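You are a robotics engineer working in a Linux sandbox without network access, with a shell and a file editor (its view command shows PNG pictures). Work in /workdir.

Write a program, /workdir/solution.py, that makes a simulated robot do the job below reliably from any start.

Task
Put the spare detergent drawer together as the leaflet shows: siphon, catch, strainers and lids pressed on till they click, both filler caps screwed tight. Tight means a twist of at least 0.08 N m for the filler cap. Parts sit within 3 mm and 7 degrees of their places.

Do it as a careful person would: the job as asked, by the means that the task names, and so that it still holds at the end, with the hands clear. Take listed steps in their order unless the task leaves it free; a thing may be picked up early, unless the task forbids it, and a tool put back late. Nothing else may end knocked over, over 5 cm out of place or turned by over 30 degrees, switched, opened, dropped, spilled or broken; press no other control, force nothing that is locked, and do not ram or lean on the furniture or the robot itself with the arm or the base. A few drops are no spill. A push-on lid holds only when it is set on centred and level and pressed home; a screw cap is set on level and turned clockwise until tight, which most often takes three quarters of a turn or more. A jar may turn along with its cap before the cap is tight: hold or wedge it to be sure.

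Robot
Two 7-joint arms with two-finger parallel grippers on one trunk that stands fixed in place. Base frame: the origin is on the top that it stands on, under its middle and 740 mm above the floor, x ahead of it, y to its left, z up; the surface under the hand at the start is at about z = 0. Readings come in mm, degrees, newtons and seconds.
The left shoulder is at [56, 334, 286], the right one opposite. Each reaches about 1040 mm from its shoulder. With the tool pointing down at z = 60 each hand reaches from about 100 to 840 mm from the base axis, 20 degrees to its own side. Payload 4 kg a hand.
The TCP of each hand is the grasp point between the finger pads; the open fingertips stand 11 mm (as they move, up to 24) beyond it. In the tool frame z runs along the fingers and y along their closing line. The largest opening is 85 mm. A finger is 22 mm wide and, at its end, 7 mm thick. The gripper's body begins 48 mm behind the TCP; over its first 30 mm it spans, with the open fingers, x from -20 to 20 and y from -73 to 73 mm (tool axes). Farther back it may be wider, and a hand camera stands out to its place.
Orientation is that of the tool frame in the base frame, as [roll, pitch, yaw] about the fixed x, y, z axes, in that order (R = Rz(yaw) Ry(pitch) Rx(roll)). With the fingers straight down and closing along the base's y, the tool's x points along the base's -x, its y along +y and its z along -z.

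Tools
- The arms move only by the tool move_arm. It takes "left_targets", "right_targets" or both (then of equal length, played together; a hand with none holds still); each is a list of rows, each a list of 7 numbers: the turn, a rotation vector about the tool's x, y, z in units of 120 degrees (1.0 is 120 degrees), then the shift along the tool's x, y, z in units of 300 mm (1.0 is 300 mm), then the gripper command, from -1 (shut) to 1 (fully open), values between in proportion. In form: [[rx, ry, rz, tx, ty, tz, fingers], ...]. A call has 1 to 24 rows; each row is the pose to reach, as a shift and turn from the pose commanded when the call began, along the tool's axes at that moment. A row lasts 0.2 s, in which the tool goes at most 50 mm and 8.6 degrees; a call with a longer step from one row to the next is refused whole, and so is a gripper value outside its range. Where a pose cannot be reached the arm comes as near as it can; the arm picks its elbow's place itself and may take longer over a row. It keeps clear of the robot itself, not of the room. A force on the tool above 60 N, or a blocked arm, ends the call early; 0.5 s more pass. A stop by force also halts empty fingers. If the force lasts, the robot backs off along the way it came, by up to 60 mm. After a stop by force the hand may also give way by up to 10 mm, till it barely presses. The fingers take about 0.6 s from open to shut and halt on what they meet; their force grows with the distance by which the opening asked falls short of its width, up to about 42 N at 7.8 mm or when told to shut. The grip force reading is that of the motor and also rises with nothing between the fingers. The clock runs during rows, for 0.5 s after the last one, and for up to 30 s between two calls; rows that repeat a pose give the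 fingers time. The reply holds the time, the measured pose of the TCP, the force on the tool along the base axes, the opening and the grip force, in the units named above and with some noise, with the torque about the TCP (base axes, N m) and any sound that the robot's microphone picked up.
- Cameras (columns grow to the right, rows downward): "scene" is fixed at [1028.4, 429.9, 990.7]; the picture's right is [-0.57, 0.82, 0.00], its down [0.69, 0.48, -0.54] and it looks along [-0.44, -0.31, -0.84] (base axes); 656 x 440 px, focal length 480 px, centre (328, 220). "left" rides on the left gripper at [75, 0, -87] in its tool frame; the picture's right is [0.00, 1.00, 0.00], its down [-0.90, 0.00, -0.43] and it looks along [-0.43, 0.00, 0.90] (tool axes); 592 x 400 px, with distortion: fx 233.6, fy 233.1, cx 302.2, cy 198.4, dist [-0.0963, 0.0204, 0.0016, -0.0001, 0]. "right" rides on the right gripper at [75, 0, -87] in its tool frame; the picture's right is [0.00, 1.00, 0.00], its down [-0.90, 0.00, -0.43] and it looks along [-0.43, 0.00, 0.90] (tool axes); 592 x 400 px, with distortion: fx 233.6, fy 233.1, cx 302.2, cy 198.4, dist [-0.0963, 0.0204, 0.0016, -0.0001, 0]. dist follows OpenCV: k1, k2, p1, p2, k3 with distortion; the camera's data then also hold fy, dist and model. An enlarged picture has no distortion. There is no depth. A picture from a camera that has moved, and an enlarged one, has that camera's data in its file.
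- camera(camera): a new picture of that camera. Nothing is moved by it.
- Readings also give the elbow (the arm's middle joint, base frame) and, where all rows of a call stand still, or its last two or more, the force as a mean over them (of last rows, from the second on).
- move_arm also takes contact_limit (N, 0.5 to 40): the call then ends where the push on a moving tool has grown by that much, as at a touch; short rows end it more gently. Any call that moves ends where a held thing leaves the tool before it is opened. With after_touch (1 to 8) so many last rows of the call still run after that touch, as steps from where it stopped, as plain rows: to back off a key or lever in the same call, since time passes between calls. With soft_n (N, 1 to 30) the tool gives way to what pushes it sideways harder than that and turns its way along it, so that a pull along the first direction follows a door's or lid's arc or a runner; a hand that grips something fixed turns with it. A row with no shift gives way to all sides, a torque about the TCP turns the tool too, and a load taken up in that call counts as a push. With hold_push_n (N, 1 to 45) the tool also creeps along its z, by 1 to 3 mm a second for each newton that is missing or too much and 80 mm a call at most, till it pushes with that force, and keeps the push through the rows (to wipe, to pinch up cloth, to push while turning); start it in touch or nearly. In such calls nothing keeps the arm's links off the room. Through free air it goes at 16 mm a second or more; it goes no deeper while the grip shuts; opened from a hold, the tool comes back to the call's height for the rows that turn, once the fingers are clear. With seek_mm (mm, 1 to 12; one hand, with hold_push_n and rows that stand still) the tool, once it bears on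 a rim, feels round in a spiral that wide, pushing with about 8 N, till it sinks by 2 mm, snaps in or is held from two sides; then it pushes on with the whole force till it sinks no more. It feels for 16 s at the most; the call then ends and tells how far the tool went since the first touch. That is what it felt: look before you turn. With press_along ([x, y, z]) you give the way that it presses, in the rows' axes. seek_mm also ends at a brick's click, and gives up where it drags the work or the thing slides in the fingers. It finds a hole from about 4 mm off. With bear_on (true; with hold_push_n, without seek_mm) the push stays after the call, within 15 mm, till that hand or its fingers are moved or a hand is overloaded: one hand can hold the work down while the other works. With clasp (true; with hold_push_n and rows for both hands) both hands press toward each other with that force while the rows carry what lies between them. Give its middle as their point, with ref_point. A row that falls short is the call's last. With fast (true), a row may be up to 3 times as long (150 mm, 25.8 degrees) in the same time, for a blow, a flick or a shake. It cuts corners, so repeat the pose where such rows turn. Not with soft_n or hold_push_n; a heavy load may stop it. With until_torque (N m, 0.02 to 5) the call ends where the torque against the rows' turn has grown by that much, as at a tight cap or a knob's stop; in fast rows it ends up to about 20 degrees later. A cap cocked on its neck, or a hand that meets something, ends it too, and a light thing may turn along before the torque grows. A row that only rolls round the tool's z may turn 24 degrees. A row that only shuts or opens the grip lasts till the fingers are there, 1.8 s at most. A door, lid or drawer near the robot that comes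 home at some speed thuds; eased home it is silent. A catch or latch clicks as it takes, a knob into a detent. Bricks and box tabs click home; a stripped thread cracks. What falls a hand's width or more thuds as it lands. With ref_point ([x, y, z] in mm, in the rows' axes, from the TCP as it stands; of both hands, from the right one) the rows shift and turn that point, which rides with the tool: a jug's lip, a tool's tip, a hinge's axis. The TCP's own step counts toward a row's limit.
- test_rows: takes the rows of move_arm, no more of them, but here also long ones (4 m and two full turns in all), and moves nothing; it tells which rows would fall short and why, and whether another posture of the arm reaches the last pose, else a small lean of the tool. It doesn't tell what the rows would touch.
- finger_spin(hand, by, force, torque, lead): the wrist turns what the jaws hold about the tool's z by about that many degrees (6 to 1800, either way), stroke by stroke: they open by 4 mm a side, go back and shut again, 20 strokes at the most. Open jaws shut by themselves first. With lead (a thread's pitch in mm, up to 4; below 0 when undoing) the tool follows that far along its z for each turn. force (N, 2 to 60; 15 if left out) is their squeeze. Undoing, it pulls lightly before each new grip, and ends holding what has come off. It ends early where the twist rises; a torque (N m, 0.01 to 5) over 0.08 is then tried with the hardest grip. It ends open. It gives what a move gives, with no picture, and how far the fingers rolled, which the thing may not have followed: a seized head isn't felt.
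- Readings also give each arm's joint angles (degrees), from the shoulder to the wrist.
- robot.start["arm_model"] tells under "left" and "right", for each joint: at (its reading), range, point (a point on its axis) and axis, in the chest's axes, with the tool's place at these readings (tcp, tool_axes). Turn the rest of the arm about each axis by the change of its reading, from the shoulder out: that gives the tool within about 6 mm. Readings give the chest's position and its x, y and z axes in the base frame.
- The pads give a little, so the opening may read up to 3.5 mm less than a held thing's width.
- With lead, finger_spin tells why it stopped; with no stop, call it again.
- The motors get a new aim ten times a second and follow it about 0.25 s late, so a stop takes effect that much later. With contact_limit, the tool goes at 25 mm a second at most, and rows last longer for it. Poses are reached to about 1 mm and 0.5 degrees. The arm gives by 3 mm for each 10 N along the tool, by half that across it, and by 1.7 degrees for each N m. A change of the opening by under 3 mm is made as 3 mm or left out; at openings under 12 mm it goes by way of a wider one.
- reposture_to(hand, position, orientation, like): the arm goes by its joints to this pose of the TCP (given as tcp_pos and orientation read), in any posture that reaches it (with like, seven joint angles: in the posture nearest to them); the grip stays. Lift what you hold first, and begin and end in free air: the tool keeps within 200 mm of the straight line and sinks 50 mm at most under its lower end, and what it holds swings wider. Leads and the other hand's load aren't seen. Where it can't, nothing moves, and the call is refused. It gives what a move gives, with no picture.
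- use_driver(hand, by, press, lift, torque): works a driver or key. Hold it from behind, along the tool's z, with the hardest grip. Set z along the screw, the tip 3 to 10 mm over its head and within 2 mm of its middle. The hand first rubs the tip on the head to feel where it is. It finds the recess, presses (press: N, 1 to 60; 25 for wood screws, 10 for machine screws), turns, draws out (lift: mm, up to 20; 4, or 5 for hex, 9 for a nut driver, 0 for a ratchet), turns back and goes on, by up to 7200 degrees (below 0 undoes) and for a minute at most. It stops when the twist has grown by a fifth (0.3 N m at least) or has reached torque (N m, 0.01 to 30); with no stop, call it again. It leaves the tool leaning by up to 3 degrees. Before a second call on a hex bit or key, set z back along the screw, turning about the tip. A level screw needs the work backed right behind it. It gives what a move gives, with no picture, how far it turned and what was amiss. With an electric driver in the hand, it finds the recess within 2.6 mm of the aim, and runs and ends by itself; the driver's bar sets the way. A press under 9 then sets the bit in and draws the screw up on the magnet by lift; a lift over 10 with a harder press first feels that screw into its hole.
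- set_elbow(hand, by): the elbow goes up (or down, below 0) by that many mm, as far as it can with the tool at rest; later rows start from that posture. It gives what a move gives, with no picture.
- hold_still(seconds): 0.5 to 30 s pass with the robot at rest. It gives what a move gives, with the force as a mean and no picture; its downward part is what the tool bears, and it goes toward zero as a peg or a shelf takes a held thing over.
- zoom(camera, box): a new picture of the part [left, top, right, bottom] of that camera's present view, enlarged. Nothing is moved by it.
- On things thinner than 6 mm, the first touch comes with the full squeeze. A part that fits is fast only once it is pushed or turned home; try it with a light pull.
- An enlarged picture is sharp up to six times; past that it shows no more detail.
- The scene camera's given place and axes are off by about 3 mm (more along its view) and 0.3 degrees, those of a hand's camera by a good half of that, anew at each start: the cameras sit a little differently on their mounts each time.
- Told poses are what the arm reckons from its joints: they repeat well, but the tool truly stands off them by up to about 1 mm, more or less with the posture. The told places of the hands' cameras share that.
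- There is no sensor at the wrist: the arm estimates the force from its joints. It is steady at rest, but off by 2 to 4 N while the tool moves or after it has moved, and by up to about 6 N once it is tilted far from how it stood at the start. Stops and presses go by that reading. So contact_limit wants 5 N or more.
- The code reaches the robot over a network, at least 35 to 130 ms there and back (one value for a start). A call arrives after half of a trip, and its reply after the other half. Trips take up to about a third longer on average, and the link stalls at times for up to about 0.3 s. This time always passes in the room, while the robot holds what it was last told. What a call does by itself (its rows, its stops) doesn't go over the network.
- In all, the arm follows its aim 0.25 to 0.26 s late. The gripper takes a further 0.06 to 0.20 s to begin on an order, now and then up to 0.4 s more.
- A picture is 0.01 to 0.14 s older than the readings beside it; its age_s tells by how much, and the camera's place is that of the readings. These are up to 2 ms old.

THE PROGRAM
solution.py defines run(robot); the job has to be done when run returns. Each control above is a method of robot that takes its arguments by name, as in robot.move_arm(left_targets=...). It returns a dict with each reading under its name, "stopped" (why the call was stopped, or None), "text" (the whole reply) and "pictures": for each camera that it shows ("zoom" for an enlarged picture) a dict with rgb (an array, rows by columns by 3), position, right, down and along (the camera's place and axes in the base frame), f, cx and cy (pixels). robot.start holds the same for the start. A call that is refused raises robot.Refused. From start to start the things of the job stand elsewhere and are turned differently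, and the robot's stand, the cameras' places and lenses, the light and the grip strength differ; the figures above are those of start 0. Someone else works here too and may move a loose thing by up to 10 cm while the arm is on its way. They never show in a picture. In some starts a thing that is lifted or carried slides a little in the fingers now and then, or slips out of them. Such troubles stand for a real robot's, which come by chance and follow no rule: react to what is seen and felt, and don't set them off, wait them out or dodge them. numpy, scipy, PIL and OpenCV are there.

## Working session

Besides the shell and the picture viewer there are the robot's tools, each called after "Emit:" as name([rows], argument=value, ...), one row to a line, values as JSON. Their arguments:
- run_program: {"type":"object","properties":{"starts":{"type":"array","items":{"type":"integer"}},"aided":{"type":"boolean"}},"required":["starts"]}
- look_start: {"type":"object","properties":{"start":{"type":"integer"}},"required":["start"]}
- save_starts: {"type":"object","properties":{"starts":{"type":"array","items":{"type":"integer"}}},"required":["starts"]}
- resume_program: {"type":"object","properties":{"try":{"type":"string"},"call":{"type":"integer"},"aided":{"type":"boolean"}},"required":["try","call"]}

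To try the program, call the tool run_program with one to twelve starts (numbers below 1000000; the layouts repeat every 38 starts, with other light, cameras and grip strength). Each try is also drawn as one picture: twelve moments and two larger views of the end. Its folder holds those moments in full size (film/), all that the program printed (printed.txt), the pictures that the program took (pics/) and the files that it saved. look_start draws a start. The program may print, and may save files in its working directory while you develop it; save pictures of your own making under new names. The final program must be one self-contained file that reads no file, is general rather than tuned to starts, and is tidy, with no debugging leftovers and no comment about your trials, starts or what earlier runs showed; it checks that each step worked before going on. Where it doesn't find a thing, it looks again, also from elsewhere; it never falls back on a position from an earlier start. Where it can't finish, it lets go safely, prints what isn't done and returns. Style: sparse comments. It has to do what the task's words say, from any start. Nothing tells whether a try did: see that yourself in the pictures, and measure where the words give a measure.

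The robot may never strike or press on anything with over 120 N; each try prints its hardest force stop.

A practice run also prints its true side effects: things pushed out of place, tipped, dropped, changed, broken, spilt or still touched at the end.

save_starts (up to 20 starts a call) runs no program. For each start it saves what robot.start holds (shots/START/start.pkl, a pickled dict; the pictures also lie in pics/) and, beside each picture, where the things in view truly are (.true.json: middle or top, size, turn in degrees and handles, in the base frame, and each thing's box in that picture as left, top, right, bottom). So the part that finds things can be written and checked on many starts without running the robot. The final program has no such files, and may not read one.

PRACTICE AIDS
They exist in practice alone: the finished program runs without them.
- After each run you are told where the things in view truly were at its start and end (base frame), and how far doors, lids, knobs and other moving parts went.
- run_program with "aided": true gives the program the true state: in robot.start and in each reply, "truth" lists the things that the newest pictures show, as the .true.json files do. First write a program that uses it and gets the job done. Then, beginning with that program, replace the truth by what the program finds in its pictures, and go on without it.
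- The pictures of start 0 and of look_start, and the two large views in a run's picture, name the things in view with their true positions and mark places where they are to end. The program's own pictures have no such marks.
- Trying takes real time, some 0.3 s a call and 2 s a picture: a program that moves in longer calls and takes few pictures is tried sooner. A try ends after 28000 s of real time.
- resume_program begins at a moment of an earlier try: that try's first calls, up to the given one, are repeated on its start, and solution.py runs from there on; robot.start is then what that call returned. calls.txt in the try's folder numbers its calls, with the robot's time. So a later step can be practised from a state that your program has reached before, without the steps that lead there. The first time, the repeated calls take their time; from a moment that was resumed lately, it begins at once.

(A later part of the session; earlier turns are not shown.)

Emit:
run_program(starts=[532,531,101,105,110,117], aided=true)

```text
start 532: the program ran to its end; ended at 36 s after 67 calls; force stops 0; side effects: none; picture: runs/064_start532/film.png
truly, at the start (base frame, mm): detergent drawer tray middle [617.0, -39.0, 23.0], turned 86.0 degrees; powder flap middle [953.0, -120.0, 32.0], turned -59.0 degrees; drawer front middle [384.0, -24.0, 37.0], turned -155.0 degrees; detergent tank middle [531.0, 249.0, 30.0], turned -83.0 degrees; softener tank middle [374.0, 202.0, 30.0], turned 2.0 degrees; siphon cap middle [182.0, 31.0, 11.0], turned 170.0 degrees; release catch middle [776.0, 255.0, 9.0], turned 1.0 degrees; strainer middle [555.0, 150.0, 9.0], turned 96.0 degrees; detergent tank lid middle [802.0, 45.0, 11.0], turned 179.0 degrees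; filler cap middle [492.0, 125.0, 8.0], turned 151.0 degrees; strainer middle [233.0, -135.0, 9.0], turned -132.0 degrees; softener tank lid middle [238.0, 270.0, 11.0], turned -99.0 degrees; filler cap middle [126.0, -85.0, 8.0], turned -115.0 degrees; leaflet middle [477.0, -305.0, 133.0], turned 179.0 degrees
truly, at the end (base frame, mm): detergent drawer tray middle [617.0, -39.0, 23.0], turned 86.0 degrees; powder flap middle [953.0, -120.0, 32.0], turned -59.0 degrees; drawer front middle [384.0, -24.0, 37.0], turned -155.0 degrees; detergent tank middle [531.0, 249.0, 30.0], turned -83.0 degrees; softener tank middle [374.0, 202.0, 30.0], turned 2.0 degrees; siphon cap middle [182.0, 31.0, 11.0], turned 170.0 degrees; release catch middle [776.0, 255.0, 9.0], turned 1.0 degrees; strainer middle [555.0, 150.0, 9.0], turned 96.0 degrees; detergent tank lid middle [802.0, 45.0, 11.0], turned 179.0 degrees; filler cap middle [492.0, 125.0, 8.0], turned 151.0 degrees; strainer middle [233.0, -135.0, 9.0], turned -132.0 degrees; softener tank lid middle [238.0, 270.0, 11.0], turned -99.0 degrees; filler cap middle [126.0, -85.0, 8.0], turned -115.0 degrees
sssss

start 531: the program ran to its end; ended at 472 s after 318 calls; force stops 0; side effects: none; picture: runs/064_start531/film.png
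truly, at the start (base frame, mm): detergent drawer tray middle [345.0, 191.0, 23.0], turned 90.0 degrees; powder flap middle [96.0, 212.0, 32.0], turned -163.0 degrees; drawer front middle [266.0, -70.0, 37.0], turned 18.0 degrees; detergent tank middle [327.0, 371.0, 30.0], turned -89.0 degrees; softener tank middle [18.0, -196.0, 30.0], turned -161.0 degrees; siphon cap middle [73.0, 86.0, 11.0], turned 126.0 degrees; release catch middle [379.0, 602.0, 9.0], turned -147.0 degrees; strainer middle [228.0, 442.0, 9.0], turned -77.0 degrees; filler cap middle [184.0, 245.0, 8.0], turned -84.0 degrees; strainer middle [191.0, -153.0, 9.0], turned 3.0 degrees; softener tank lid middle [376.0, -208.0, 11.0], turned 154.0 degrees; filler cap middle [186.0, 50.0, 8.0], turned -5.0 degrees; leaflet middle [591.0, 143.0, 133.0], turned -89.0 degrees; catch block middle [378.0, 480.0, 9.0], turned -90.0 degrees; dish brush middle [598.0, 680.0, 20.0], turned -82.0 degrees
truly, at the end (base frame, mm): detergent drawer tray middle [345.0, 191.0, 23.0], turned 90.0 degrees; powder flap middle [96.0, 212.0, 32.0], turned -163.0 degrees; drawer front middle [318.0, -18.0, 20.0], turned -180.0 degrees; detergent tank middle [327.0, 371.0, 30.0], turned -89.0 degrees; softener tank middle [18.0, -196.0, 30.0], turned -161.0 degrees; siphon cap middle [-7.0, 79.0, 11.0], turned 8.0 degrees; release catch middle [301.0, -138.0, 9.0], turned 121.0 degrees; strainer middle [228.0, 442.0, 9.0], turned -77.0 degrees; detergent tank lid middle [98.0, 502.0, 11.0], turned -8.0 degrees; filler cap middle [184.0, 245.0, 8.0], turned -84.0 degrees; strainer middle [191.0, -153.0, 9.0], turned 3.0 degrees; softener tank lid middle [376.0, -208.0, 11.0], turned 154.0 degrees; filler cap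 middle [160.0, 141.0, 8.0], turned -13.0 degrees; leaflet middle [591.0, 143.0, 133.0], turned -89.0 degrees
s++ss

start 101: the program ran to its end; ended at 507 s after 364 calls; force stops 0; side effects: none; picture: runs/064_start101/film.png
truly, at the start (base frame, mm): detergent drawer tray middle [325.0, 0.0, 23.0], turned -90.0 degrees; powder flap middle [337.0, 378.0, 32.0], turned 4.0 degrees; drawer front middle [435.0, -226.0, 37.0], turned 16.0 degrees; detergent tank middle [304.0, 150.0, 30.0], turned -90.0 degrees; softener tank middle [422.0, -441.0, 30.0], turned -74.0 degrees; siphon cap middle [267.0, -229.0, 11.0], turned 138.0 degrees; release catch middle [394.0, 275.0, 9.0], turned 69.0 degrees; strainer middle [469.0, 132.0, 9.0], turned 80.0 degrees; detergent tank lid middle [255.0, 278.0, 11.0], turned -83.0 degrees; filler cap middle [120.0, 1.0, 8.0], turned -14.0 degrees; strainer middle [459.0, -133.0, 9.0], turned 69.0 degrees; softener tank lid middle [248.0, -133.0, 11.0], turned 95.0 degrees; filler cap middle [510.0, -331.0, 8.0], turned -170.0 degrees; leaflet middle [615.0, 80.0, 133.0], turned -89.0 degrees; catch block middle [428.0, 330.0, 9.0], turned -90.0 degrees
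truly, at the end (base frame, mm): detergent drawer tray middle [325.0, 0.0, 23.0], turned -90.0 degrees; powder flap middle [337.0, 378.0, 32.0], turned 4.0 degrees; drawer front middle [109.0, 49.0, 37.0], turned -18.0 degrees; detergent tank middle [240.0, -260.0, 30.0], turned -125.0 degrees; softener tank middle [422.0, -441.0, 30.0], turned -74.0 degrees; siphon cap middle [262.0, 155.0, 11.0], turned 120.0 degrees; release catch middle [177.0, -23.0, 9.0], turned -98.0 degrees; strainer middle [120.0, -99.0, 9.0], turned 60.0 degrees; detergent tank lid middle [255.0, 278.0, 11.0], turned -83.0 degrees; filler cap middle [120.0, -180.0, 8.0], turned 61.0 degrees; strainer middle [418.0, -179.0, 9.0], turned 180.0 degrees; softener tank lid middle [248.0, -133.0, 11.0], turned 95.0 degrees; filler cap middle [510.0, -331.0, 8.0], turned -170.0 degrees; catch block middle [428.0, 330.0, 9.0], turned -90.0 degrees; leaflet middle [615.0, 80.0, 133.0], turned -89.0 degrees
+s+++

start 105: the program ran to its end; ended at 623 s after 438 calls; force stops 0; side effects: none; picture: runs/064_start105/film.png
truly, at the start (base frame, mm): detergent drawer tray middle [289.0, 268.0, 23.0], turned -87.0 degrees; powder flap middle [544.0, 557.0, 32.0], turned -159.0 degrees; drawer front middle [396.0, 66.0, 37.0], turned 74.0 degrees; detergent tank middle [356.0, 448.0, 30.0], turned -117.0 degrees; softener tank middle [113.0, 111.0, 30.0], turned 98.0 degrees; siphon cap middle [309.0, 12.0, 11.0], turned -69.0 degrees; release catch middle [427.0, 608.0, 9.0], turned 16.0 degrees; strainer middle [136.0, 613.0, 9.0], turned -136.0 degrees; detergent tank lid middle [10.0, 508.0, 11.0], turned -41.0 degrees; filler cap middle [207.0, 414.0, 8.0],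 turned 22.0 degrees; strainer middle [339.0, -119.0, 9.0], turned 78.0 degrees; softener tank lid middle [171.0, -158.0, 11.0], turned -169.0 degrees; filler cap middle [248.0, -149.0, 8.0], turned 52.0 degrees; catch block middle [378.0, 580.0, 9.0], turned -90.0 degrees; dish brush middle [598.0, 780.0, 20.0], turned -82.0 degrees; leaflet middle [566.0, 282.0, 133.0], turned -90.0 degrees
truly, at the end (base frame, mm): detergent drawer tray middle [289.0, 268.0, 23.0], turned -87.0 degrees; powder flap middle [544.0, 557.0, 32.0], turned -159.0 degrees; drawer front middle [260.0, -60.0, 37.0], turned 120.0 degrees; detergent tank middle [356.0, 448.0, 30.0], turned -117.0 degrees; softener tank middle [113.0, 111.0, 30.0], turned 98.0 degrees; siphon cap middle [320.0, 20.0, 11.0], turned 0.0 degrees; release catch middle [339.0, -60.0, 9.0], turned -60.0 degrees; strainer middle [136.0, 613.0, 9.0], turned -136.0 degrees; detergent tank lid middle [10.0, 508.0, 11.0], turned -41.0 degrees; filler cap middle [207.0, 414.0, 8.0], turned 22.0 degrees; strainer middle [261.0, 100.0, 9.0], turned 60.0 degrees; softener tank lid middle [171.0, -158.0, 11.0], turned -169.0 degrees; filler cap middle [379.0, 80.0, 8.0], turned 70.0 degrees; leaflet middle [566.0, 282.0, 133.0], turned -90.0 degrees; catch block middle [378.0, 580.0, 9.0], turned -90.0 degrees; dish brush middle [598.0, 780.0, 20.0], turned -82.0 degrees
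++++s

start 110: the program ran to its end; ended at 530 s after 335 calls; force stops 0; side effects: none; picture: runs/064_start110/film.png
truly, at the start (base frame, mm): detergent drawer tray middle [309.0, 122.0, 23.0], turned -89.0 degrees; powder flap middle [90.0, 421.0, 32.0], turned 9.0 degrees; drawer front middle [443.0, -231.0, 37.0], turned -85.0 degrees; detergent tank middle [319.0, 270.0, 30.0], turned -91.0 degrees; softener tank middle [146.0, -105.0, 30.0], turned 96.0 degrees; siphon cap middle [274.0, -28.0, 11.0], turned 103.0 degrees; release catch middle [499.0, 174.0, 9.0], turned -57.0 degrees; strainer middle [192.0, 519.0, 9.0], turned -169.0 degrees; detergent tank lid middle [334.0, 343.0, 11.0], turned -92.0 degrees; filler cap middle [409.0, 538.0, 8.0], turned -82.0 degrees; strainer middle [118.0, 11.0, 9.0], turned -99.0 degrees; softener tank lid middle [309.0, -294.0, 11.0], turned 172.0 degrees; filler cap middle [119.0, -256.0, 8.0], turned -159.0 degrees; dish brush middle [648.0, 630.0, 20.0], turned -82.0 degrees; catch block middle [428.0, 430.0, 9.0], turned -90.0 degrees; leaflet middle [646.0, 179.0, 133.0], turned -87.0 degrees
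truly, at the end (base frame, mm): detergent drawer tray middle [309.0, 122.0, 23.0], turned -89.0 degrees; powder flap middle [380.0, -60.0, 9.0], turned -60.0 degrees; drawer front middle [443.0, -231.0, 37.0], turned -85.0 degrees; detergent tank middle [205.0, 483.0, 30.0], turned -79.0 degrees; softener tank middle [146.0, -105.0, 30.0], turned 96.0 degrees; siphon cap middle [278.0, -44.0, 11.0], turned 59.0 degrees; release catch middle [499.0, 174.0, 9.0], turned -57.0 degrees; strainer middle [300.0, -140.0, 9.0], turned 0.0 degrees; detergent tank lid middle [334.0, 343.0, 11.0], turned -92.0 degrees; filler cap middle [409.0, 538.0, 8.0], turned -82.0 degrees; strainer middle [118.0, 11.0, 9.0], turned -99.0 degrees; softener tank lid middle [309.0, -294.0, 11.0], turned 172.0 degrees; filler cap middle [120.0, 140.0, 8.0], turned 178.0 degrees; leaflet middle [646.0, 179.0, 133.0], turned -87.0 degrees
+++s+

start 117: the program ran to its end; ended at 973 s after 943 calls; force stops 0; side effects: none; picture: runs/064_start117/film.png
truly, at the start (base frame, mm): detergent drawer tray middle [299.0, 71.0, 23.0], turned -91.0 degrees; powder flap middle [273.0, 439.0, 32.0], turned -28.0 degrees; drawer front middle [443.0, -126.0, 37.0], turned -91.0 degrees; detergent tank middle [325.0, 245.0, 30.0], turned -114.0 degrees; softener tank middle [356.0, -163.0, 30.0], turned 17.0 degrees; siphon cap middle [224.0, -89.0, 11.0], turned -156.0 degrees; release catch middle [493.0, 320.0, 9.0], turned -21.0 degrees; strainer middle [288.0, 365.0, 9.0], turned -110.0 degrees; detergent tank lid middle [128.0, 144.0, 11.0], turned 167.0 degrees; filler cap middle [485.0, 220.0, 8.0], turned -94.0 degrees; strainer middle [124.0, -131.0, 9.0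], turned -99.0 degrees; softener tank lid middle [382.0, -373.0, 11.0], turned 166.0 degrees; filler cap middle [231.0, -216.0, 8.0], turned -36.0 degrees; dish brush middle [648.0, 580.0, 20.0], turned -82.0 degrees; leaflet middle [650.0, 45.0, 133.0], turned -90.0 degrees; catch block middle [428.0, 380.0, 9.0], turned -90.0 degrees
truly, at the end (base frame, mm): detergent drawer tray middle [299.0, 71.0, 23.0], turned -91.0 degrees; powder flap middle [273.0, 439.0, 32.0], turned -28.0 degrees; drawer front middle [450.0, 249.0, 37.0], turned 83.0 degrees; detergent tank middle [325.0, 245.0, 30.0], turned -114.0 degrees; softener tank middle [94.0, -102.0, 30.0], turned -21.0 degrees; siphon cap middle [224.0, -89.0, 11.0], turned -156.0 degrees; release catch middle [460.0, -1.0, 9.0], turned 0.0 degrees; strainer middle [301.0, -60.0, 9.0], turned -60.0 degrees; detergent tank lid middle [128.0, 144.0, 11.0], turned 167.0 degrees; filler cap middle [440.0, -80.0, 8.0], turned -109.0 degrees; strainer middle [340.0, -159.0, 9.0], turned -180.0 degrees; softener tank lid middle [382.0, -373.0, 11.0], turned 166.0 degrees; filler cap middle [231.0, -216.0, 8.0], turned -36.0 degrees; leaflet middle [650.0, 45.0, 133.0], turned -90.0 degrees
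+++s+
```

```bash
cd /workdir && for s in 532 531 101 105 110 117; do echo "== $s"; grep -E "SETUP|EPISODE|GOT|FAIL|TROUBLE| drag|put_aside" runs/064_start$s/log.txt | cut -c1-150; done
```

```text
== 532
  35.3 SETUP far powder flap
  35.3   TROUBLE no setup
  35.3 NOSETUP no setup
  35.3 SETUP far release catch
  35.3   TROUBLE no setup
  35.3 NOSETUP no setup
  35.3 SETUP far filler cap of the detergent lid
  35.3   TROUBLE no setup
  35.3 NOSETUP no setup
  35.3 SETUP far siphon cap
  35.3   TROUBLE no setup
  35.3 NOSETUP no setup
  35.3 SETUP far strainer of the softener tank
  35.3   TROUBLE no setup
  35.3 NOSETUP no setup
== 531
  31.4 SETUP wall strainer of the detergent tank
  51.9   TROUBLE the strainer of the detergent tank is no longer where it was
  51.9 NOSETUP the strainer of the detergent tank is no longer where it was
  53.4 SETUP hem filler cap of the detergent lid
  89.6 EPISODE hem filler cap of the detergent lid drawer front
  92.7 #104 put_aside drawer front
 170.2   TROUBLE the drawer front is no longer where it was
 302.3 GOT filler cap of the detergent lid in 213
 314.3 SETUP wall release catch
 374.6 EPISODE wall release catch leaflet
 377.7 #284 drag release catch
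 447.6 GOT release catch in 73
 468.9 SETUP wall strainer of the softener tank
 468.9   TROUBLE no setup
 468.9 NOSETUP no setup
 471.7 SETUP wall powder flap
 471.7   TROUBLE no setup
 471.7 NOSETUP no setup
== 101
  31.4 SETUP hem filler cap of the detergent lid
  65.0 EPISODE hem filler cap of the detergent lid drawer front
 104.7 GOT filler cap of the detergent lid in 40
 119.0 SETUP wall release catch
 151.5   TROUBLE no setup
 151.5 NOSETUP no setup
 152.7 SETUP wall strainer of the detergent tank
 201.0 EPISODE wall strainer of the detergent tank tray
 252.2 GOT strainer of the detergent tank in 51
 268.6 SETUP wall strainer of the softener tank
 313.6 EPISODE wall strainer of the softener tank tray
 381.5 GOT strainer of the softener tank in 68
 400.8 SETUP hem siphon cap
 432.9 EPISODE hem siphon cap detergent tank
 479.4 GOT siphon cap in 46
== 105
  71.8 SETUP hem filler cap of the softener lid
 108.9 EPISODE hem filler cap of the softener lid drawer front
 111.5 #139 put_aside drawer front
 167.7 GOT filler cap of the softener lid in 59
 179.9 SETUP wall strainer of the softener tank
 222.8 EPISODE wall strainer of the softener tank leaflet
 325.5 GOT strainer of the softener tank in 103
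 347.5 SETUP wall release catch
 404.8 EPISODE wall release catch leaflet
 413.3 #345 drag release catch
 486.0 GOT release catch in 81
 499.5 SETUP wall siphon cap
 562.2 EPISODE wall siphon cap leaflet
 599.3 GOT siphon cap in 37
 618.3 SETUP wall powder flap
 618.3   TROUBLE no setup
 618.3 NOSETUP no setup
== 110
  37.4 SETUP wall powder flap
 107.7 EPISODE wall powder flap tray
 139.9 GOT powder flap in 32
 154.5 SETUP wall filler cap of the softener lid
 218.4 EPISODE wall filler cap of the softener lid tray
 249.1 GOT filler cap of the softener lid in 31
 260.5 SETUP hem strainer of the detergent tank
 286.7 EPISODE hem strainer of the detergent tank detergent tank
 368.0 GOT strainer of the detergent tank in 81
 396.0 SETUP hem release catch
 396.0   TROUBLE no setup
 396.0 NOSETUP no setup
 398.1 SETUP wall siphon cap
 459.7 EPISODE wall siphon cap leaflet
 505.8 GOT siphon cap in 46
== 117
  32.8 SETUP hem filler cap of the detergent lid
  79.6 EPISODE hem filler cap of the detergent lid drawer front
  98.1 #122 drag filler cap of the detergent lid
 201.5 GOT filler cap of the detergent lid in 122
 215.2 SETUP wall strainer of the detergent tank
 268.8 EPISODE wall strainer of the detergent tank tray
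 480.6   TROUBLE not found: strainer of the detergent tank
 686.5 GOT strainer of the detergent tank in 418
 705.6 SETUP wall release catch
 759.7 EPISODE wall release catch leaflet
 787.8   TROUBLE the left hand did not arrive: stopped in row 1 (left hand): the force on the tool changed by as much as was asked; the commanded pose
 815.3 GOT release catch in 56
 832.1 SETUP hem siphon cap
 832.1   TROUBLE no setup
 832.1 NOSETUP no setup
 834.2 SETUP hem strainer of the softener tank
 867.8 EPISODE hem strainer of the softener tank softener tank
 953.7 GOT strainer of the softener tank in 86
```

```bash
cd /workdir && cat ex; ./ex 064_start531 30 305 | cut -c1-190
```

```text
#!/bin/bash
./ep $1 $2 $3 ${5:-140} | sed 's/  */ /g; s/ of the [a-z]* [a-z]*//g' | grep -v "recover\| search$" | awk '/scan (left|right)$/{n++; next} {if(n) print "   (" n " empty scans)"; n=0; print}' | head -${4:-40}; echo
 31.4 scan right powder flap:0.65 siphon cap:0.84 softener ta:0.75 detergent l:0.48
 31.4 SETUP wall strainer
 31.4 #58 take strainer cost 18 right
 45.2 scan right strainer of:+0.64 d=[-1. 0.2 0.1] a=0
 51.9 fit5 low s=0.10 w=0.00 d=[ 0.1 1. -0. ]
 51.9 TROUBLE the strainer is no longer where it was
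 51.9 NOSETUP the strainer is no longer where it was
 51.9 #69 withdraw
 53.4 SETUP hem filler cap
 53.4 #70 take drawer front cost 14 right
 62.6 scan right drawer fron:+0.72 d=[ 3.6 -5.4 0. ] a=0
 67.7 fit6 low s=0.68 w=0.60 d=[-0.3 -0.3 0. ]
 73.0 #84 set_down drawer front cost 13 right
 89.6 EPISODE hem filler cap drawer front
 92.7 scan right filler cap :0.65
 92.7 #104 put_aside drawer front
 92.7 #104 take drawer front cost 16 right
 109.3 scan right drawer fron:LOST
 120.9 scan left drawer fron:0.71
 120.9 LIES drawer front [158.3 43.3 37. ] tilt 0 TRUE ([159.0, 42.0, 37.0], 0, [0.0, 74.0])
 120.9 #129 take drawer front cost 17 right
 149.6 scan right drawer fron:+0.67 d=[ 0.3 -0.5 0. ] a=0
 170.2 fit9 low s=0.44 w=0.12 d=[-11.3 2. 10.6]
 170.2 TROUBLE the drawer front is no longer where it was
 171.5 LIES drawer front [158.6 42.7 37. ] tilt 0 TRUE ([139.0, 9.0, 20.0], 86, [-2.0, 43.0])
 171.5 #158 take drawer front cost 17 right
 179.4 scan right drawer fron:-0.50 d=[-18.8 -34.8 -17. ] a=88
 179.4 LIES drawer front [139.7 7.9 20. ] tilt 87 TRUE ([139.0, 9.0, 20.0], 86, [-2.0, 43.0])
 179.4 #172 take drawer front cost 37 right
 210.2 scan right drawer fron:+0.86 d=[0.6 1.3 0. ] a=0
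 230.8 fit10 low s=0.78 w=0.78 d=[ 0.1 -0.2 0.1]
 237.1 #194 set_down drawer front cost 28 right
 251.2 LIES filler cap o [165.6 115.3 64. ] tilt 94 TRUE ([186.0, 51.0, 8.0], 0, [0.0, 16.0])
 251.2 #200 take filler cap cost 16 right
 254.7 scan right filler cap :-0.21 d=[ 63.6 8.1 -13.1] a=160
 254.7 LIES filler cap o [229.1 123.5 50.9] tilt 67 TRUE ([186.0, 51.0, 8.0], 0, [0.0, 16.0])
 254.7 #211 take filler cap cost 19 right
 269.8 scan right filler cap :+0.12 d=[-41.7 -73.4 -42.9] a=67
 269.8 LIES filler cap o [187.4 50.1 8. ] tilt 0 TRUE ([186.0, 51.0, 8.0], 0, [0.0, 16.0])
 269.8 #225 take filler cap cost 5 right
```

```bash
cd /workdir && cat src/h_sight.py
```

```text
# ---------------------------------------------------------------- getting about

class Motion:
    def __init__(self, robot):
        self.robot = robot
        self.hands = left, right = Hand(robot, 'left'), Hand(robot, 'right')
        left.other, right.other = right, left
        self.leaflet, self.tray, self.block, self.parts = the_things()
        self.things = [self.tray, self.block] + self.parts
        self.room = Room(self.hands, self.leaflet, self.things)

    def rise(self, hand, height=TRAVEL):
        lift = height - lowest(hand.boxes().at(hand.T))[0]
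        goal = shifted(hand.aim, lift * Z)
        if lift > 2 and (reply := hand.feel(goal))['stopped']:
            hand.expect(reply, goal)

    def travel(self, hand, T, q, then=None):
        """Go through free air to a tool pose; the other arm makes way for it and for the pose that follows."""
        room, q = self.room, hand.arm.follow(q, T, 6)[0]
        if np.abs(q - hand.q).max() < 6 and hand.is_at(T, 25):
            return hand.move(T)
        ends = q if then is None else np.r_[q, hand.arm.follow(q, then, 6)[0]]
        meeting = hand.other.load is not None
        free = meeting or hand.body(ends).gap(room.other_arm(hand, 25)).min() > 15
        way = room.route(hand, q[0]) if free else None
        for entangled in (False, True):
            if way is None and entangled:
                self.make_way(hand, room.other_arm(hand, 0))
            if way is None and not meeting:
                self.make_way(hand.other, hand.body(np.r_[np.linspace(hand.q, q[0], 4)[1:3], ends]).flat())
            if way is None and (entangled or not meeting):
                way = room.route(hand, q[0])
        if way is None:
            hand.missed.append(T)
            raise Trouble(f'the {hand.name} hand has no free way')
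        try:
            for posture in way:
                hand.swing(posture)
        except Trouble:
            hand.missed.append(T)
            raise

    def make_way(self, hand, avoid):
        for refuge in self.room.refuges(hand, avoid)[:5]:
            way = self.room.route(hand, refuge)
            if way is not None:
                for posture in way:
                    hand.swing(posture)
                return


# ---------------------------------------------------------------- finding and measuring

def levelled(T):
    return pose(turn(Z, np.degrees(np.arctan2(T[1, 0], T[0, 0]))), np.r_[T[:2, 3], 0])


def around(shape, T, margin):
    return apply(T, shape.middle + CORNERS * ((shape.high - shape.low) / 2 + margin))


class Sight(Motion):
    SHARP = 0.48  # the score of edges that show a known thing even in a shadow

    def measure(self, thing, views, prior, start=None, **options):
        """Fit a thing's shape to some views, the other known things being in the way."""
        start = thing.T if start is None else start
        found = fit(thing.shape, start, views, prior, thing.kind.tint, self.room.screens([thing]), **options)
        if thing.kind.turns > 4:
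            middle = apply(found.T, thing.shape.middle)
            R = aligned(start[:3, 2], found.T[:3, 2]) @ start[:3, :3]
            found.T = pose(R, middle - R @ thing.shape.middle)
        return found

    def is_reversed(self, thing, found, views):
        """Whether a thing's mouth is not at the end where a fit has it."""
        if thing.kind.mouth is None or found.score < 0.3:
            return False
        own, other = (hollowness(thing.kind, T, views[0], self.room.screens([thing]), facing)
                      for T, facing in ((found.T, 0.45), (found.T @ thing.kind.flip, 0.3)))
        return own < 0.1 or other > (0.25 if thing.tumbled else 0.35)

    def settled(self, thing, T, eye):
        """The nearest way to lie on the table, or on what is underneath, in the same line of sight."""
        middle, turns = apply(T, thing.shape.middle), (T @ thing.kind.symmetries)[:, :3, :3]
        rest, R = max(itertools.product(thing.kind.rests, turns), key=lambda pair: pair[0][2, :3] @ pair[1][2])
        R = aligned(R @ rest[2, :3], Z) @ R
        levels = np.arange(0, max(lowest(thing.shape.boxes.at(T))[0], 0) + 6, 0.25)
        column = balls(middle * (1, 1, 0) + levels[:, None, None] * Z, 0)
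        inside = column.gap(self.room.obstacles(thing, clutter=False)) < 0
        height = levels[inside].max(initial=0) + apply(rest, thing.shape.middle)[2]
        return pose(R, middle + (height - middle[2]) * (eye - middle) / (eye - middle)[2] - R @ thing.shape.middle)

    def locate(self, thing, views, start, doubt, **options):
        """Fit a thing that lies near a pose; one that has tumbled may also lean on other things."""
        shift, measure = doubt * probe_depth(thing.kind), functools.partial(self.measure, thing, views, **options)
        flat = spread((shift, shift, 0.2), (0.2, 0.2, 50 * shift / thing.shape.reach))
        fits = [measure(flat, start)]
        if not thing.tumbled:
            return fits[0]
        fits += [measure(spread((shift, shift, lean), 1.5 * lean), start) for lean in (2, 9)]
        fits.sort(key=lambda found: -found.score)
        lying = measure(flat, self.settled(thing, fits[0].T, views[0].eye))
        for found in fits:
            boxes = thing.shape.boxes.at(found.T)
            leans = -8 < boxes.gap(self.room.obstacles(thing))[0] < 3
            alike = (np.abs(found.T - lying.T)[2] < (0.15, 0.15, 0.15, 5)).all()
            if lowest(boxes)[0] > -5 and found.score > lying.score + 0.08 + 0.1 * alike + 0.15 * (not leans):
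                return found
        return lying

    def identify(self, thing, views, start, doubt=1.3, **options):
        """Measure a thing that lies near a pose, and rate the result by edges and colour."""
        found = self.locate(thing, views, start, doubt, **options)
        if self.is_reversed(thing, found, views):
            if thing.tumbled or found.T[2, 2] < 0.7:
                found = self.locate(thing, views, found.T @ thing.kind.flip, 0.6, **options)
            found.score *= 0.5 if self.is_reversed(thing, found, views) else 1
        return self.rated(thing, found, views)

    def vessel_round(self, thing, T):
        """The tank or the tray in which a small thing at a pose lies, if any."""
        vessels = (t for t in self.things[::-1] if t.kind.is_vessel and t.known and thing.kind.is_small)
        return next((t for t in vessels if t.encloses(apply(T, thing.shape.middle))), None)

    def rated(self, thing, found, views):
        vessel = self.vessel_round(thing, found.T) if thing.tumbled else None
        found.worth = found.score * stands_out(thing.kind, found.T, views, self.room.screens([thing]), vessel)
        return found

    def reconsider(self, thing, found, view):
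        """Try a tumbled thing rolled about its long axis, in all the views that have shown it there."""
        middle, axis = apply(found.T, thing.shape.middle), (thing.shape.high - thing.shape.low).argmax()
        earlier = [(seen, T) for seen, T in thing.glimpses
                   if np.linalg.norm(apply(T, thing.shape.middle) - middle) < thing.shape.reach][-2:]
        views, options = [view] + [seen for seen, _ in earlier], {'wobble': 0.7 * bool(earlier)}
        rolls = range(0, 360, 360 if axis == 2 and thing.kind.turns > 4 else 30)
        starts = [twisted(found.T, np.r_[0, 0, 0, np.radians(roll) * found.T[:3, axis]], middle) for roll in rolls]
        shift = probe_depth(thing.kind)
        fits = [self.rated(thing, self.measure(thing, views, spread((shift, shift, 9), 10), T, **options), views)
                for T in starts + [T for _, T in earlier]]
        fits.sort(key=lambda other: -other.worth)
        best = max((self.identify(thing, views, T, 0.6, **options) for T in (found.T, fits[0].T, fits[:2][-1].T)),
                   key=lambda other: other.worth)
        return best if best.worth > 0.6 * found.worth else found

    def remeasure(self, thing, view):
        """Measure the things next to a tumbled one, which it may have knocked aside."""
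        for other in self.things:
            if other.known and other.base is None and not other.tumbled:
                group, shape = self.built() if other is self.tray else ([other], other.shape)
                if thing.shape.boxes.at(thing.T).gap(shape.boxes.at(other.T), 30.0)[0] < 30:
                    stayed, *moved = (fit(shape, other.T, [view], spread((by, by, 0), (0, 0, 40 * by / shape.reach)),
                                          None, self.room.screens(group)) for by in (0.7, 4, 12))
                    best = max(moved, key=lambda found: found.score)
                    if best.seen > 0.3 and best.score > max(stayed.score + 0.12, 0.45):
                        other.put(best.T)

    def calibrate(self, hand):
        """Find how the camera sits on its mount from where it sees the open finger pads."""
        pads = pad_shape(85)
        views = [hand.look(apply(hand.T, solid.points * (1.3, 1, 1) + 3 * s * Y))
                 for solid, s in zip(pads.solids, (1, -1))]
        links = Shape([block(30, (44 * s, 63 * s), (-50, -28)) for s in (1, -1)], step=20)
        for view in views:
            view.blockers = [(links, hand.T)]
        found = max((fit(pads, hand.T @ pose(p=(x, 0, z)), views, spread(1.5, 0.1))
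                     for x in (-2, 2) for z in (-5, -2.5, 0, 2.5, 5)), key=lambda found: found.score)
        hand.calibrated = found.score > 0.7
        if hand.calibrated:
            hand.mount = inverse(views[0].told) @ hand.T @ inverse(found.T) @ views[0].T

    def overview(self):
        """Whole pictures from all three cameras."""
        height, width = self.robot.start['pictures']['scene']['rgb'].shape[:2]
        picture = self.robot.zoom(camera='scene', box=[0, 0, width, height])['pictures']['zoom']
        arms = [piece for hand in self.hands for piece in hand.blockers()]
        scene = View(picture, blockers=arms, balance=table_balance(View(picture, blockers=arms)))
        return [hand.look() for hand in self.hands] + [scene]

    def find_large(self):
        views = self.overview()
        for thing in (self.leaflet, self.tray):
            if not thing.known:
                masks = [uncovered(view, self.room.screens()) for view in views]
                guesses = sightings(thing.kind, views, masks, most=12)
                fits = [self.identify(thing, views, T, wobble=3.0) for T in guesses]
                best = max((found for found in fits if found.score > 0.43), key=lambda found: found.worth, default=None)
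                if best is None or best.worth < LIKELY:
                    return
                thing.put(best.T)
                thing.trust = 1.0
                self.room.take_in(thing)

    def check_ends(self, views):
        """Settle which way round the tray stands by its fittings alone."""
        tray, prior = self.tray, spread((3, 3, 0), (0, 0, 1.5))
        ways = [self.measure(tray, views, prior, tray.T @ pose(turn(Z, angle)), wobble=1.0).T for angle in (0, 180)]
        screens = self.room.screens([tray])
        fits = [fit(tray_fittings(), T, views, spread(0.3), None, screens + [(tray.shape, T)], 1.0) for T in ways]
        tray.put(ways[np.argmax([found.score for found in fits])])

    def guesses(self, thing, whole, mask):
        """Poses at which a view may show a thing; one that has tumbled may lie in any way, and on other things."""
        if not thing.tumbled:
            return sightings(thing.kind, [whole], [mask])
        unlike = [t for t in self.things if t.kind.tint is not thing.kind.tint and t is not self.block]
        mask = uncovered(whole, self.room.screens(unlike))
        spot = functools.partial(sightings, thing.kind, [whole], [mask], len(thing.kind.rests))
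        raised, others = [T for level in (25, 45, 66) for T in spot(4, level)], self.room.obstacles(clutter=False)
        return spot(10) + [T for T in raised if thing.shape.boxes.at(T).gap(others)[0] < 12]

    def scan(self, hand, whole, things):
        """Find things in a hand's view, the large ones first; those that were known are found anew or lost."""
        close_up = functools.cache(lambda x, y, z, size: hand.look(np.array([x, y, z]) + CORNERS * (size, size, 20)))
        for group in ([t for t in things if t.kind.is_small == small] for small in (False, True)):
            former = [(thing, thing.T, thing.trust) for thing in group if thing.known]
            guesses = [(thing, twisted(T, np.r_[0, 0, 0, 0, 0, angle], thing.middle))
                       for thing, T, _ in former for angle in (0, np.pi)]
            for thing in group:
                thing.forget()
                thing.looks += 1
            mask = uncovered(whole, self.room.screens()) if group else None
            for thing in {thing.kind: thing for thing in group}.values():
                guesses += [(thing, T) for T in self.guesses(thing, whole, mask)]
            fits = []
            for thing, T in guesses:
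                centre = np.round(apply(T, thing.shape.middle) / 20) * 20
                view = close_up(*centre, 50 if thing.kind.is_small else 110)
                fits.append((self.identify(thing, [view], T), thing.kind, view))
            for found, kind, view in sorted(fits, key=lambda entry: -entry[0].worth * entry[0].seen ** 0.5):
                thing = next((t for t in group if t.kind is kind and not t.known), None)
                if thing and thing.tumbled and found.worth > LIKELY:
                    found = self.reconsider(thing, found, view)
                knocked = thing and thing.tumbled and found.worth > SURE
                shoved = [t for t in self.things if knocked and t.kind.tint is not kind.tint]
                overlap = -kind.shape.boxes.at(found.T).gap(self.room.obstacles(*shoved, clutter=False))[0]
                before = sum(trust for old, T, trust in former if old.kind is kind
                             and np.linalg.norm(apply(T, kind.shape.middle) - apply(found.T, kind.shape.middle)) < 8)
                if thing and overlap < 8 and (found.worth > LIKELY or before > SURE and found.score > self.SHARP):
                    thing.put(found.T)
                    thing.worth, thing.trust = found.worth, before + found.worth
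                    self.room.take_in(thing)
                    if thing.tumbled:
                        thing.glimpses.append((view, found.T))
                        self.remeasure(thing, whole)

    def lookout(self, spots, weights, heights):
        """The free hand, tool pose and posture that bring most of some weighted spots into view."""
        room, random, choices = self.room, np.random.default_rng(int(weights.sum() * 1e3)), []
        for hand in (hand for hand in self.hands if hand.load is None):
            count = 400
            tools = np.tile(np.eye(4), (count, 1, 1))
            tools[:, :3, :3] = Rotation.from_euler('xyz', random.uniform((160, -20, 0), (200, 20, 360), (count, 3)),
                                                   degrees=True).as_matrix()
            tools[:, :2, 3] = spots[random.choice(len(spots), count, p=weights / weights.sum()), :2]
            tools[:, :3, 3] += np.c_[random.normal(0, 150, (count, 2)), random.uniform(*heights, count)]
            gripper = hand.boxes().at(tools)
            cost, q = room.postures(hand, tools)
            cost[np.minimum(gripper.gap(room.tall()), room.wall_gap(gripper, False)) < 18] = np.inf
            view, screens = View(hand.lens), room.screens()
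            for k in np.flatnonzero(cost < 4)[:25]:
                view.T, view.blockers = tools[k] @ CAMERA, hand.blockers(q[k]) + hand.other.blockers()
                gain = weights @ self.in_sight(view, spots, screens)
                choices.append((gain / (8 + cost[k] + np.abs(q[k] - hand.q).max() / 25), hand, tools[k], q[k]))
        if not choices:
            raise Trouble('there is no place to look from')
        return max(choices, key=lambda choice: choice[0])[1:]

    def in_sight(self, view, spots, screens):
        """How well a view shows each spot, from 0 to 1."""
        seen = view.sees(spots, screens) & view.inside(view.project(spots), 25)
        return seen * np.clip((SIGHT - np.linalg.norm(spots - view.eye, axis=1)) / 250, 0, 1)

    def search(self, wanted, centre, radius, heights, views):
        """Look from one new place after another, adding to the views so far, until the wanted things are found."""
        spots = table_grid(40) + 10 * Z
        weights = 1 / (1 + (np.linalg.norm(spots - centre, axis=1) / radius) ** 4)
        weights *= np.min([np.linalg.norm(spots - hand.arm.shoulder, axis=1) for hand in self.hands], 0) < 1050
        for attempt in range(16):
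            if all(thing.trust > SURE for thing in wanted):
                break
            screens = self.room.screens()
            unseen = weights * np.prod([1 - 0.8 * self.in_sight(view, spots, screens) for view in views], 0)
            unseen *= 1 if any(not thing.known for thing in wanted) else 0.01
            for thing in (t for t in wanted if t.known and t.trust <= SURE):
                unseen += 2 * (np.linalg.norm((spots - thing.middle)[:, :2], axis=1) < thing.shape.reach + 40)
            hand, T, q = self.lookout(spots, unseen * (1 + 1e-3 * attempt), heights)
            try:
                self.travel(hand, T, q)
            except Trouble:
                continue
            views.append(self.look_round(hand))
            for thing in wanted:
                if thing.tumbled and thing.trust < SURE - 0.025 * attempt:
                    thing.forget()
                thing.tumbled |= attempt > 6 and not thing.known
        if not all(thing.known for thing in wanted):
            raise Trouble('not found: ' + ', '.join(thing.name for thing in wanted if not thing.known))

    def look_round(self, hand):
        if not hand.calibrated and hand.opening > 84:
            self.calibrate(hand)
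        view = hand.look()
        if not self.tray.known:
            self.find_large()
        else:
            doubtful = [t for t in self.things if t.known and t.trust <= SURE and t.base is None
                        and self.in_sight(view, around(t.shape, t.T, 0), self.room.screens([t])).mean() > 0.3]
            self.scan(hand, view, [t for t in self.things if t.local is None] + doubtful)
        return view

    def survey(self):
        """Find everything on the table."""
        for hand in self.hands:
            hand.set_fingers(85)
            hand.feel(shifted(hand.T, max(420 - hand.T[2, 3], 0) * Z))
            hand.balance = table_balance(hand.look())
            self.calibrate(hand)
        self.find_large()
        self.search([self.tray], np.mean([hand.T[:3, 3] for hand in self.hands], 0) * (1, 1, 0), 450, (330, 440), [])
        views = [self.look_round(hand) for hand in self.hands]
        with contextlib.suppress(Trouble):  # what is missing is looked for again when it is needed
            self.search(self.parts, self.tray.middle, 450, (330, 440), views)
        self.check_ends(views)
        for view in views:
            self.note_clutter(view)
        for a, b in itertools.combinations(self.parts, 2):
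            if a.kind is b.kind and a.known and b.known and (a.middle - b.middle) @ (a.home - b.home)[:3, 3] < 0:
                a.local, b.local = b.local, a.local

    def note_clutter(self, view):
        """Keep clear of whatever else is brightly coloured; wood and floor tiles are not."""
        spots = table_grid(25) + 20 * Z
        pixels = view.project(spots)
        mask = cv2.erode(uncovered(view, self.room.screens()).astype(np.float32), np.ones((13, 13)))
        gaudy = (chroma(view.colours(pixels, 2.5))[1] > 0.25) & (sample(mask, pixels) > 0.5)
        gaudy &= (self.in_sight(view, spots, ()) > 0) & (balls(spots[:, None], 0).gap(self.room.obstacles(), 40.0) > 25)
        if gaudy.any():
            self.room.clutter.append(balls(spots[gaudy], 24))

    def check_load(self, hand):
        """See how the held part sits in the fingers: as it was taken, unless it has clearly slid."""
        part, axes = hand.load, hand.T[:3, :3]
        views, start = [hand.look(around(part.shape, part.T, 10))], hand.T @ part.gripped
        firm = spread((1.2, 0.3, 0.15), (0.5, 1.2, 0.5), axes @ np.c_[np.cross(Y, part.sure), Y, part.sure])
        found = self.measure(part, views, firm, start)
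        fall = unit(-Z + axes[:, 1] * axes[2, 1])
        for doubt, good in ((1, 0.85), (3, 0.5)):
            if found.score < good:
                prior = np.c_[spread((doubt, 0.3, doubt), (1, 8 * doubt, 1), axes), np.r_[4 * fall, 0, 0, 0]]
                slid = self.measure(part, views, prior, start)
                if slid.score > found.score + (0.03 if part.mishaps else 0.12):
                    found, part.gripped = slid, inverse(hand.T) @ slid.T
        if found.score < 0.3:
            raise Trouble(f'the {part.name} does not sit in the fingers as it should')
        self.note_hold(part, found, views)

    def note_hold(self, part, found, views):
        part.put(found.T, part.base)
        if self.is_reversed(part, found, views):
            part.put(self.measure(part, views, spread(0.5, 0.3), found.T @ part.kind.flip).T, part.base)
            part.gripped = part.local
            raise Trouble(f'the {part.name} is the other way round')

    def built(self):
        """The things that make up the drawer so far, and their shape in the tray's frame."""
        built = [t for t in self.things if t is self.tray or t.fast and (t.parent.fast or t.parent is self.tray)]
        return built, Shape.joined([(t.shape, (inverse(self.tray.T) @ t.T)[:3, 3]) for t in built])

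    def check_drawer(self, hand, part):
        """Measure the drawer as far as it is built, and then what the part goes on."""
        tray, parent, mouth = self.tray, part.parent, part.home[:3, 3] + part.entry * Z
        views = [hand.look(mouth + CORNERS * (size, size, 10)) for size in (110, 45)]
        built, drawer = self.built()
        screens, best = self.room.screens(built), Fit(tray.T)
        for shift, swing in ((1.5, 0.7), (8, 5)):
            prior = spread((shift, shift, 0.5), (0.15, 0.15, swing))
            found = fit(drawer, levelled(tray.T), views, prior, white if len(built) < 4 else None, screens)
            best = found if found.score > best.score + 0.05 else best
            if best.score > 0.55:
                break
        if best.score < 0.35:
            views, prior = self.overview(), spread((12, 12, 0), (0, 0, 8))
            starts = [shifted(tray.T, step) for step in table_grid(35, (-105, 106), (-105, 106))]
            fits = [fit(drawer, levelled(T), views, prior, None, screens, wobble=3.0) for T in starts]
            tray.put(max(fits, key=lambda found: found.score).T)
            raise Trouble('the drawer is not where it was')
        tray.put(best.T)
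        if parent is not tray:
            found = self.measure(parent, views, spread((0.5, 0.5, 0.1), (0, 0, 0.2)))
            if found.score > 0.5:
                tray.put(found.T @ inverse(parent.T) @ tray.T)
```

```bash
cd /workdir && awk '$1>=30 && $1<=172' runs/064_start531/log.txt | cut -c1-220; sed -n '126,160p' runs/064_start531/calls.txt | cut -c1-160; ls runs/064_start531 | head -30; cat dev/replay.py
```

```text
  31.4    scan right powder flap:0.65 siphon cap:0.84 softener ta:0.75 detergent l:0.48
  31.4   fit1 check_ends tray s=0.51 n=7.81 d=[1. 0.6 0. ] r=[-0. 0. -0.]
  31.4   fit2 check_ends tray s=0.46 n=7.74 d=[1. 0.6 0. ] r=[0.  0. -0.1]
  31.4   fit3 check_ends s=0.65 n=1.40 d=[-0. -0.1 -0. ] r=[0. 0. 0.]
  31.4   fit4 check_ends s=0.26 n=1.34 d=[0. -0. 0.] r=[0. 0. 0.]
  31.4 SETUP wall strainer of the detergent tank
  31.4 #58 take strainer of the detergent tank cost 18 right
  45.2    scan right strainer of:+0.64 d=[-1.   0.2  0.1] a=0
  51.9    fit5 low s=0.10 w=0.00 d=[ 0.1  1.  -0. ]
  51.9   TROUBLE the strainer of the detergent tank is no longer where it was
  51.9 NOSETUP the strainer of the detergent tank is no longer where it was
  51.9 #69 withdraw
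  53.4 SETUP hem filler cap of the detergent lid
  53.4 #70 take drawer front cost 14 right
  62.6    scan right drawer fron:+0.72 d=[ 3.6 -5.4  0. ] a=0
  67.7    fit6 low s=0.68 w=0.60 d=[-0.3 -0.3  0. ]
  73.0   fit7 check_load drawer front s=0.65 n=0.34 d=[-0.7 0.2 -0. ] r=[0.5 -0. -0.2]
  73.0   fit8 check_load drawer front s=0.65 n=0.35 d=[-0.6 0.1 -0.3] r=[0.6 0.1 -0.4]
  73.0 #84 set_down drawer front cost 13 right
  83.9   #86 cont=18 off [-153.   292.    35.4] F [-2.   1.5  0.4] M [-0.34, -0.27, 0.18] o 11.8
  87.4   #87 cont=6 off [-152.5  291.8   -1.1] F [-0.7 -2.2  1.5] M [0.13, 0.0, -0.03] o 11.8
  89.6 EPISODE hem filler cap of the detergent lid drawer front
  89.6 #89 search
  92.7    scan right filler cap :0.65
  92.7 #104 put_aside drawer front
  92.7 #104 take drawer front cost 16 right
 109.3    scan right drawer fron:LOST
 109.3 #110 search
 109.3 #110 make_way right
 120.9    scan left drawer fron:0.71
 120.9   LIES drawer front [158.3  43.3  37. ] tilt 0 TRUE ([159.0, 42.0, 37.0], 0, [0.0, 74.0])
 120.9 #129 take drawer front cost 17 right
 120.9 #129 make_way left
 149.6    scan right drawer fron:+0.67 d=[ 0.3 -0.5  0. ] a=0
 170.2    fit9 low s=0.44 w=0.12 d=[-11.3   2.   10.6]
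 170.2   TROUBLE the drawer front is no longer where it was
 170.2 #157 recover drawer front
 171.5   LIES drawer front [158.6  42.7  37. ] tilt 0 TRUE ([139.0, 9.0, 20.0], 86, [-2.0, 43.0])
 171.5 #158 take drawer front cost 17 right
126 130.3 s zoom
127 130.8 s zoom
128 131.3 s zoom
129 131.8 s zoom
130 142.7 s reposture_to
131 144.5 s reposture_to
132 146.7 s reposture_to
133 148.8 s reposture_to
134 149.6 s move_arm
135 149.7 s zoom
136 150.7 s zoom
137 152.0 s zoom
138 152.5 s zoom
139 153.0 s zoom
140 153.5 s zoom
141 154.9 s zoom
142 155.4 s zoom
143 156.0 s zoom
144 156.5 s zoom
145 157.1 s zoom
146 157.5 s zoom
147 157.9 s zoom
148 158.5 s zoom
149 159.0 s zoom
150 159.4 s zoom
151 159.8 s zoom
152 160.4 s zoom
153 161.3 s zoom
154 161.7 s zoom
155 167.0 s move_arm
156 170.2 s move_arm
157 170.3 s zoom
158 171.5 s move_arm
159 178.6 s reposture_to
160 179.4 s move_arm
calls.txt
film
film.png
fit001.jpg
fit002.jpg
fit003.jpg
fit004.jpg
fit005.jpg
fit006.jpg
fit007.jpg
fit008.jpg
fit009.jpg
fit010.jpg
fit011.jpg
fit012.jpg
fit013.jpg
fit014.jpg
fit015.jpg
fit016.jpg
fit017.jpg
fit018.jpg
fit019.jpg
fit020.jpg
fit021.jpg
fit022.jpg
log.txt
pics
printed.txt
solution.py
state0000.pkl
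# offline scans on the pictures of a try
exec(open('/workdir/dev/off.py').read())
fit=_fit; Sight.scan=_scan; Sight.identify=_ident
def groups(R,a,b):
    L=[l.split() for l in open(R+'/calls.txt')]; G=[]
    for i,l in enumerate(L):
        if l[3]=='zoom' and a<=int(l[0])<=b:
            if L[i-1][3]!='zoom' or not G: G.append([])
            G[-1].append(int(l[0]))
    return G
def rig(job,R,zs,hand,op=58):
    views=[View(pic(R,n),hand.mount,balance=hand.balance) for n in zs]
    hand.T=views[0].told@inverse(CAMERA)
    for v in views: v.blockers=[(finger_shape(int(op)),hand.T)]
    def look(points=None):
        if points is None: return views[0]
        ok=[v for v in views if v.inside(v.project(points.mean(0)[None]),40).all()] or views[:1]
        return max(ok,key=lambda v:(v.inside(v.project(points),-15).sum(),-np.linalg.norm(v.project(points.mean(0))-v.size/2)/50+v.f/100))
    hand.look=look
    return views
def which(job,R,n):
    p=pic(R,n); f=p['f']
    return min(job.hands,key=lambda h:abs(f/h.lens['f']-round(f/h.lens['f'],1))+abs(p['cx']-h.lens['cx'])/100)
def tilt_of(T): return np.degrees(np.arccos(np.clip(T[2,2],-1,1)))
def sheet(ims,cols=4,sc=.6):
    ims=[cv2.resize(i,None,fx=sc,fy=sc,interpolation=cv2.INTER_AREA) for i in ims]
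    while len(ims)%cols: ims.append(np.zeros_like(ims[0]))
    cv2.imwrite('/tmp/m.png',np.vstack([np.hstack(ims[i:i+cols]) for i in range(0,len(ims),cols)]))
```

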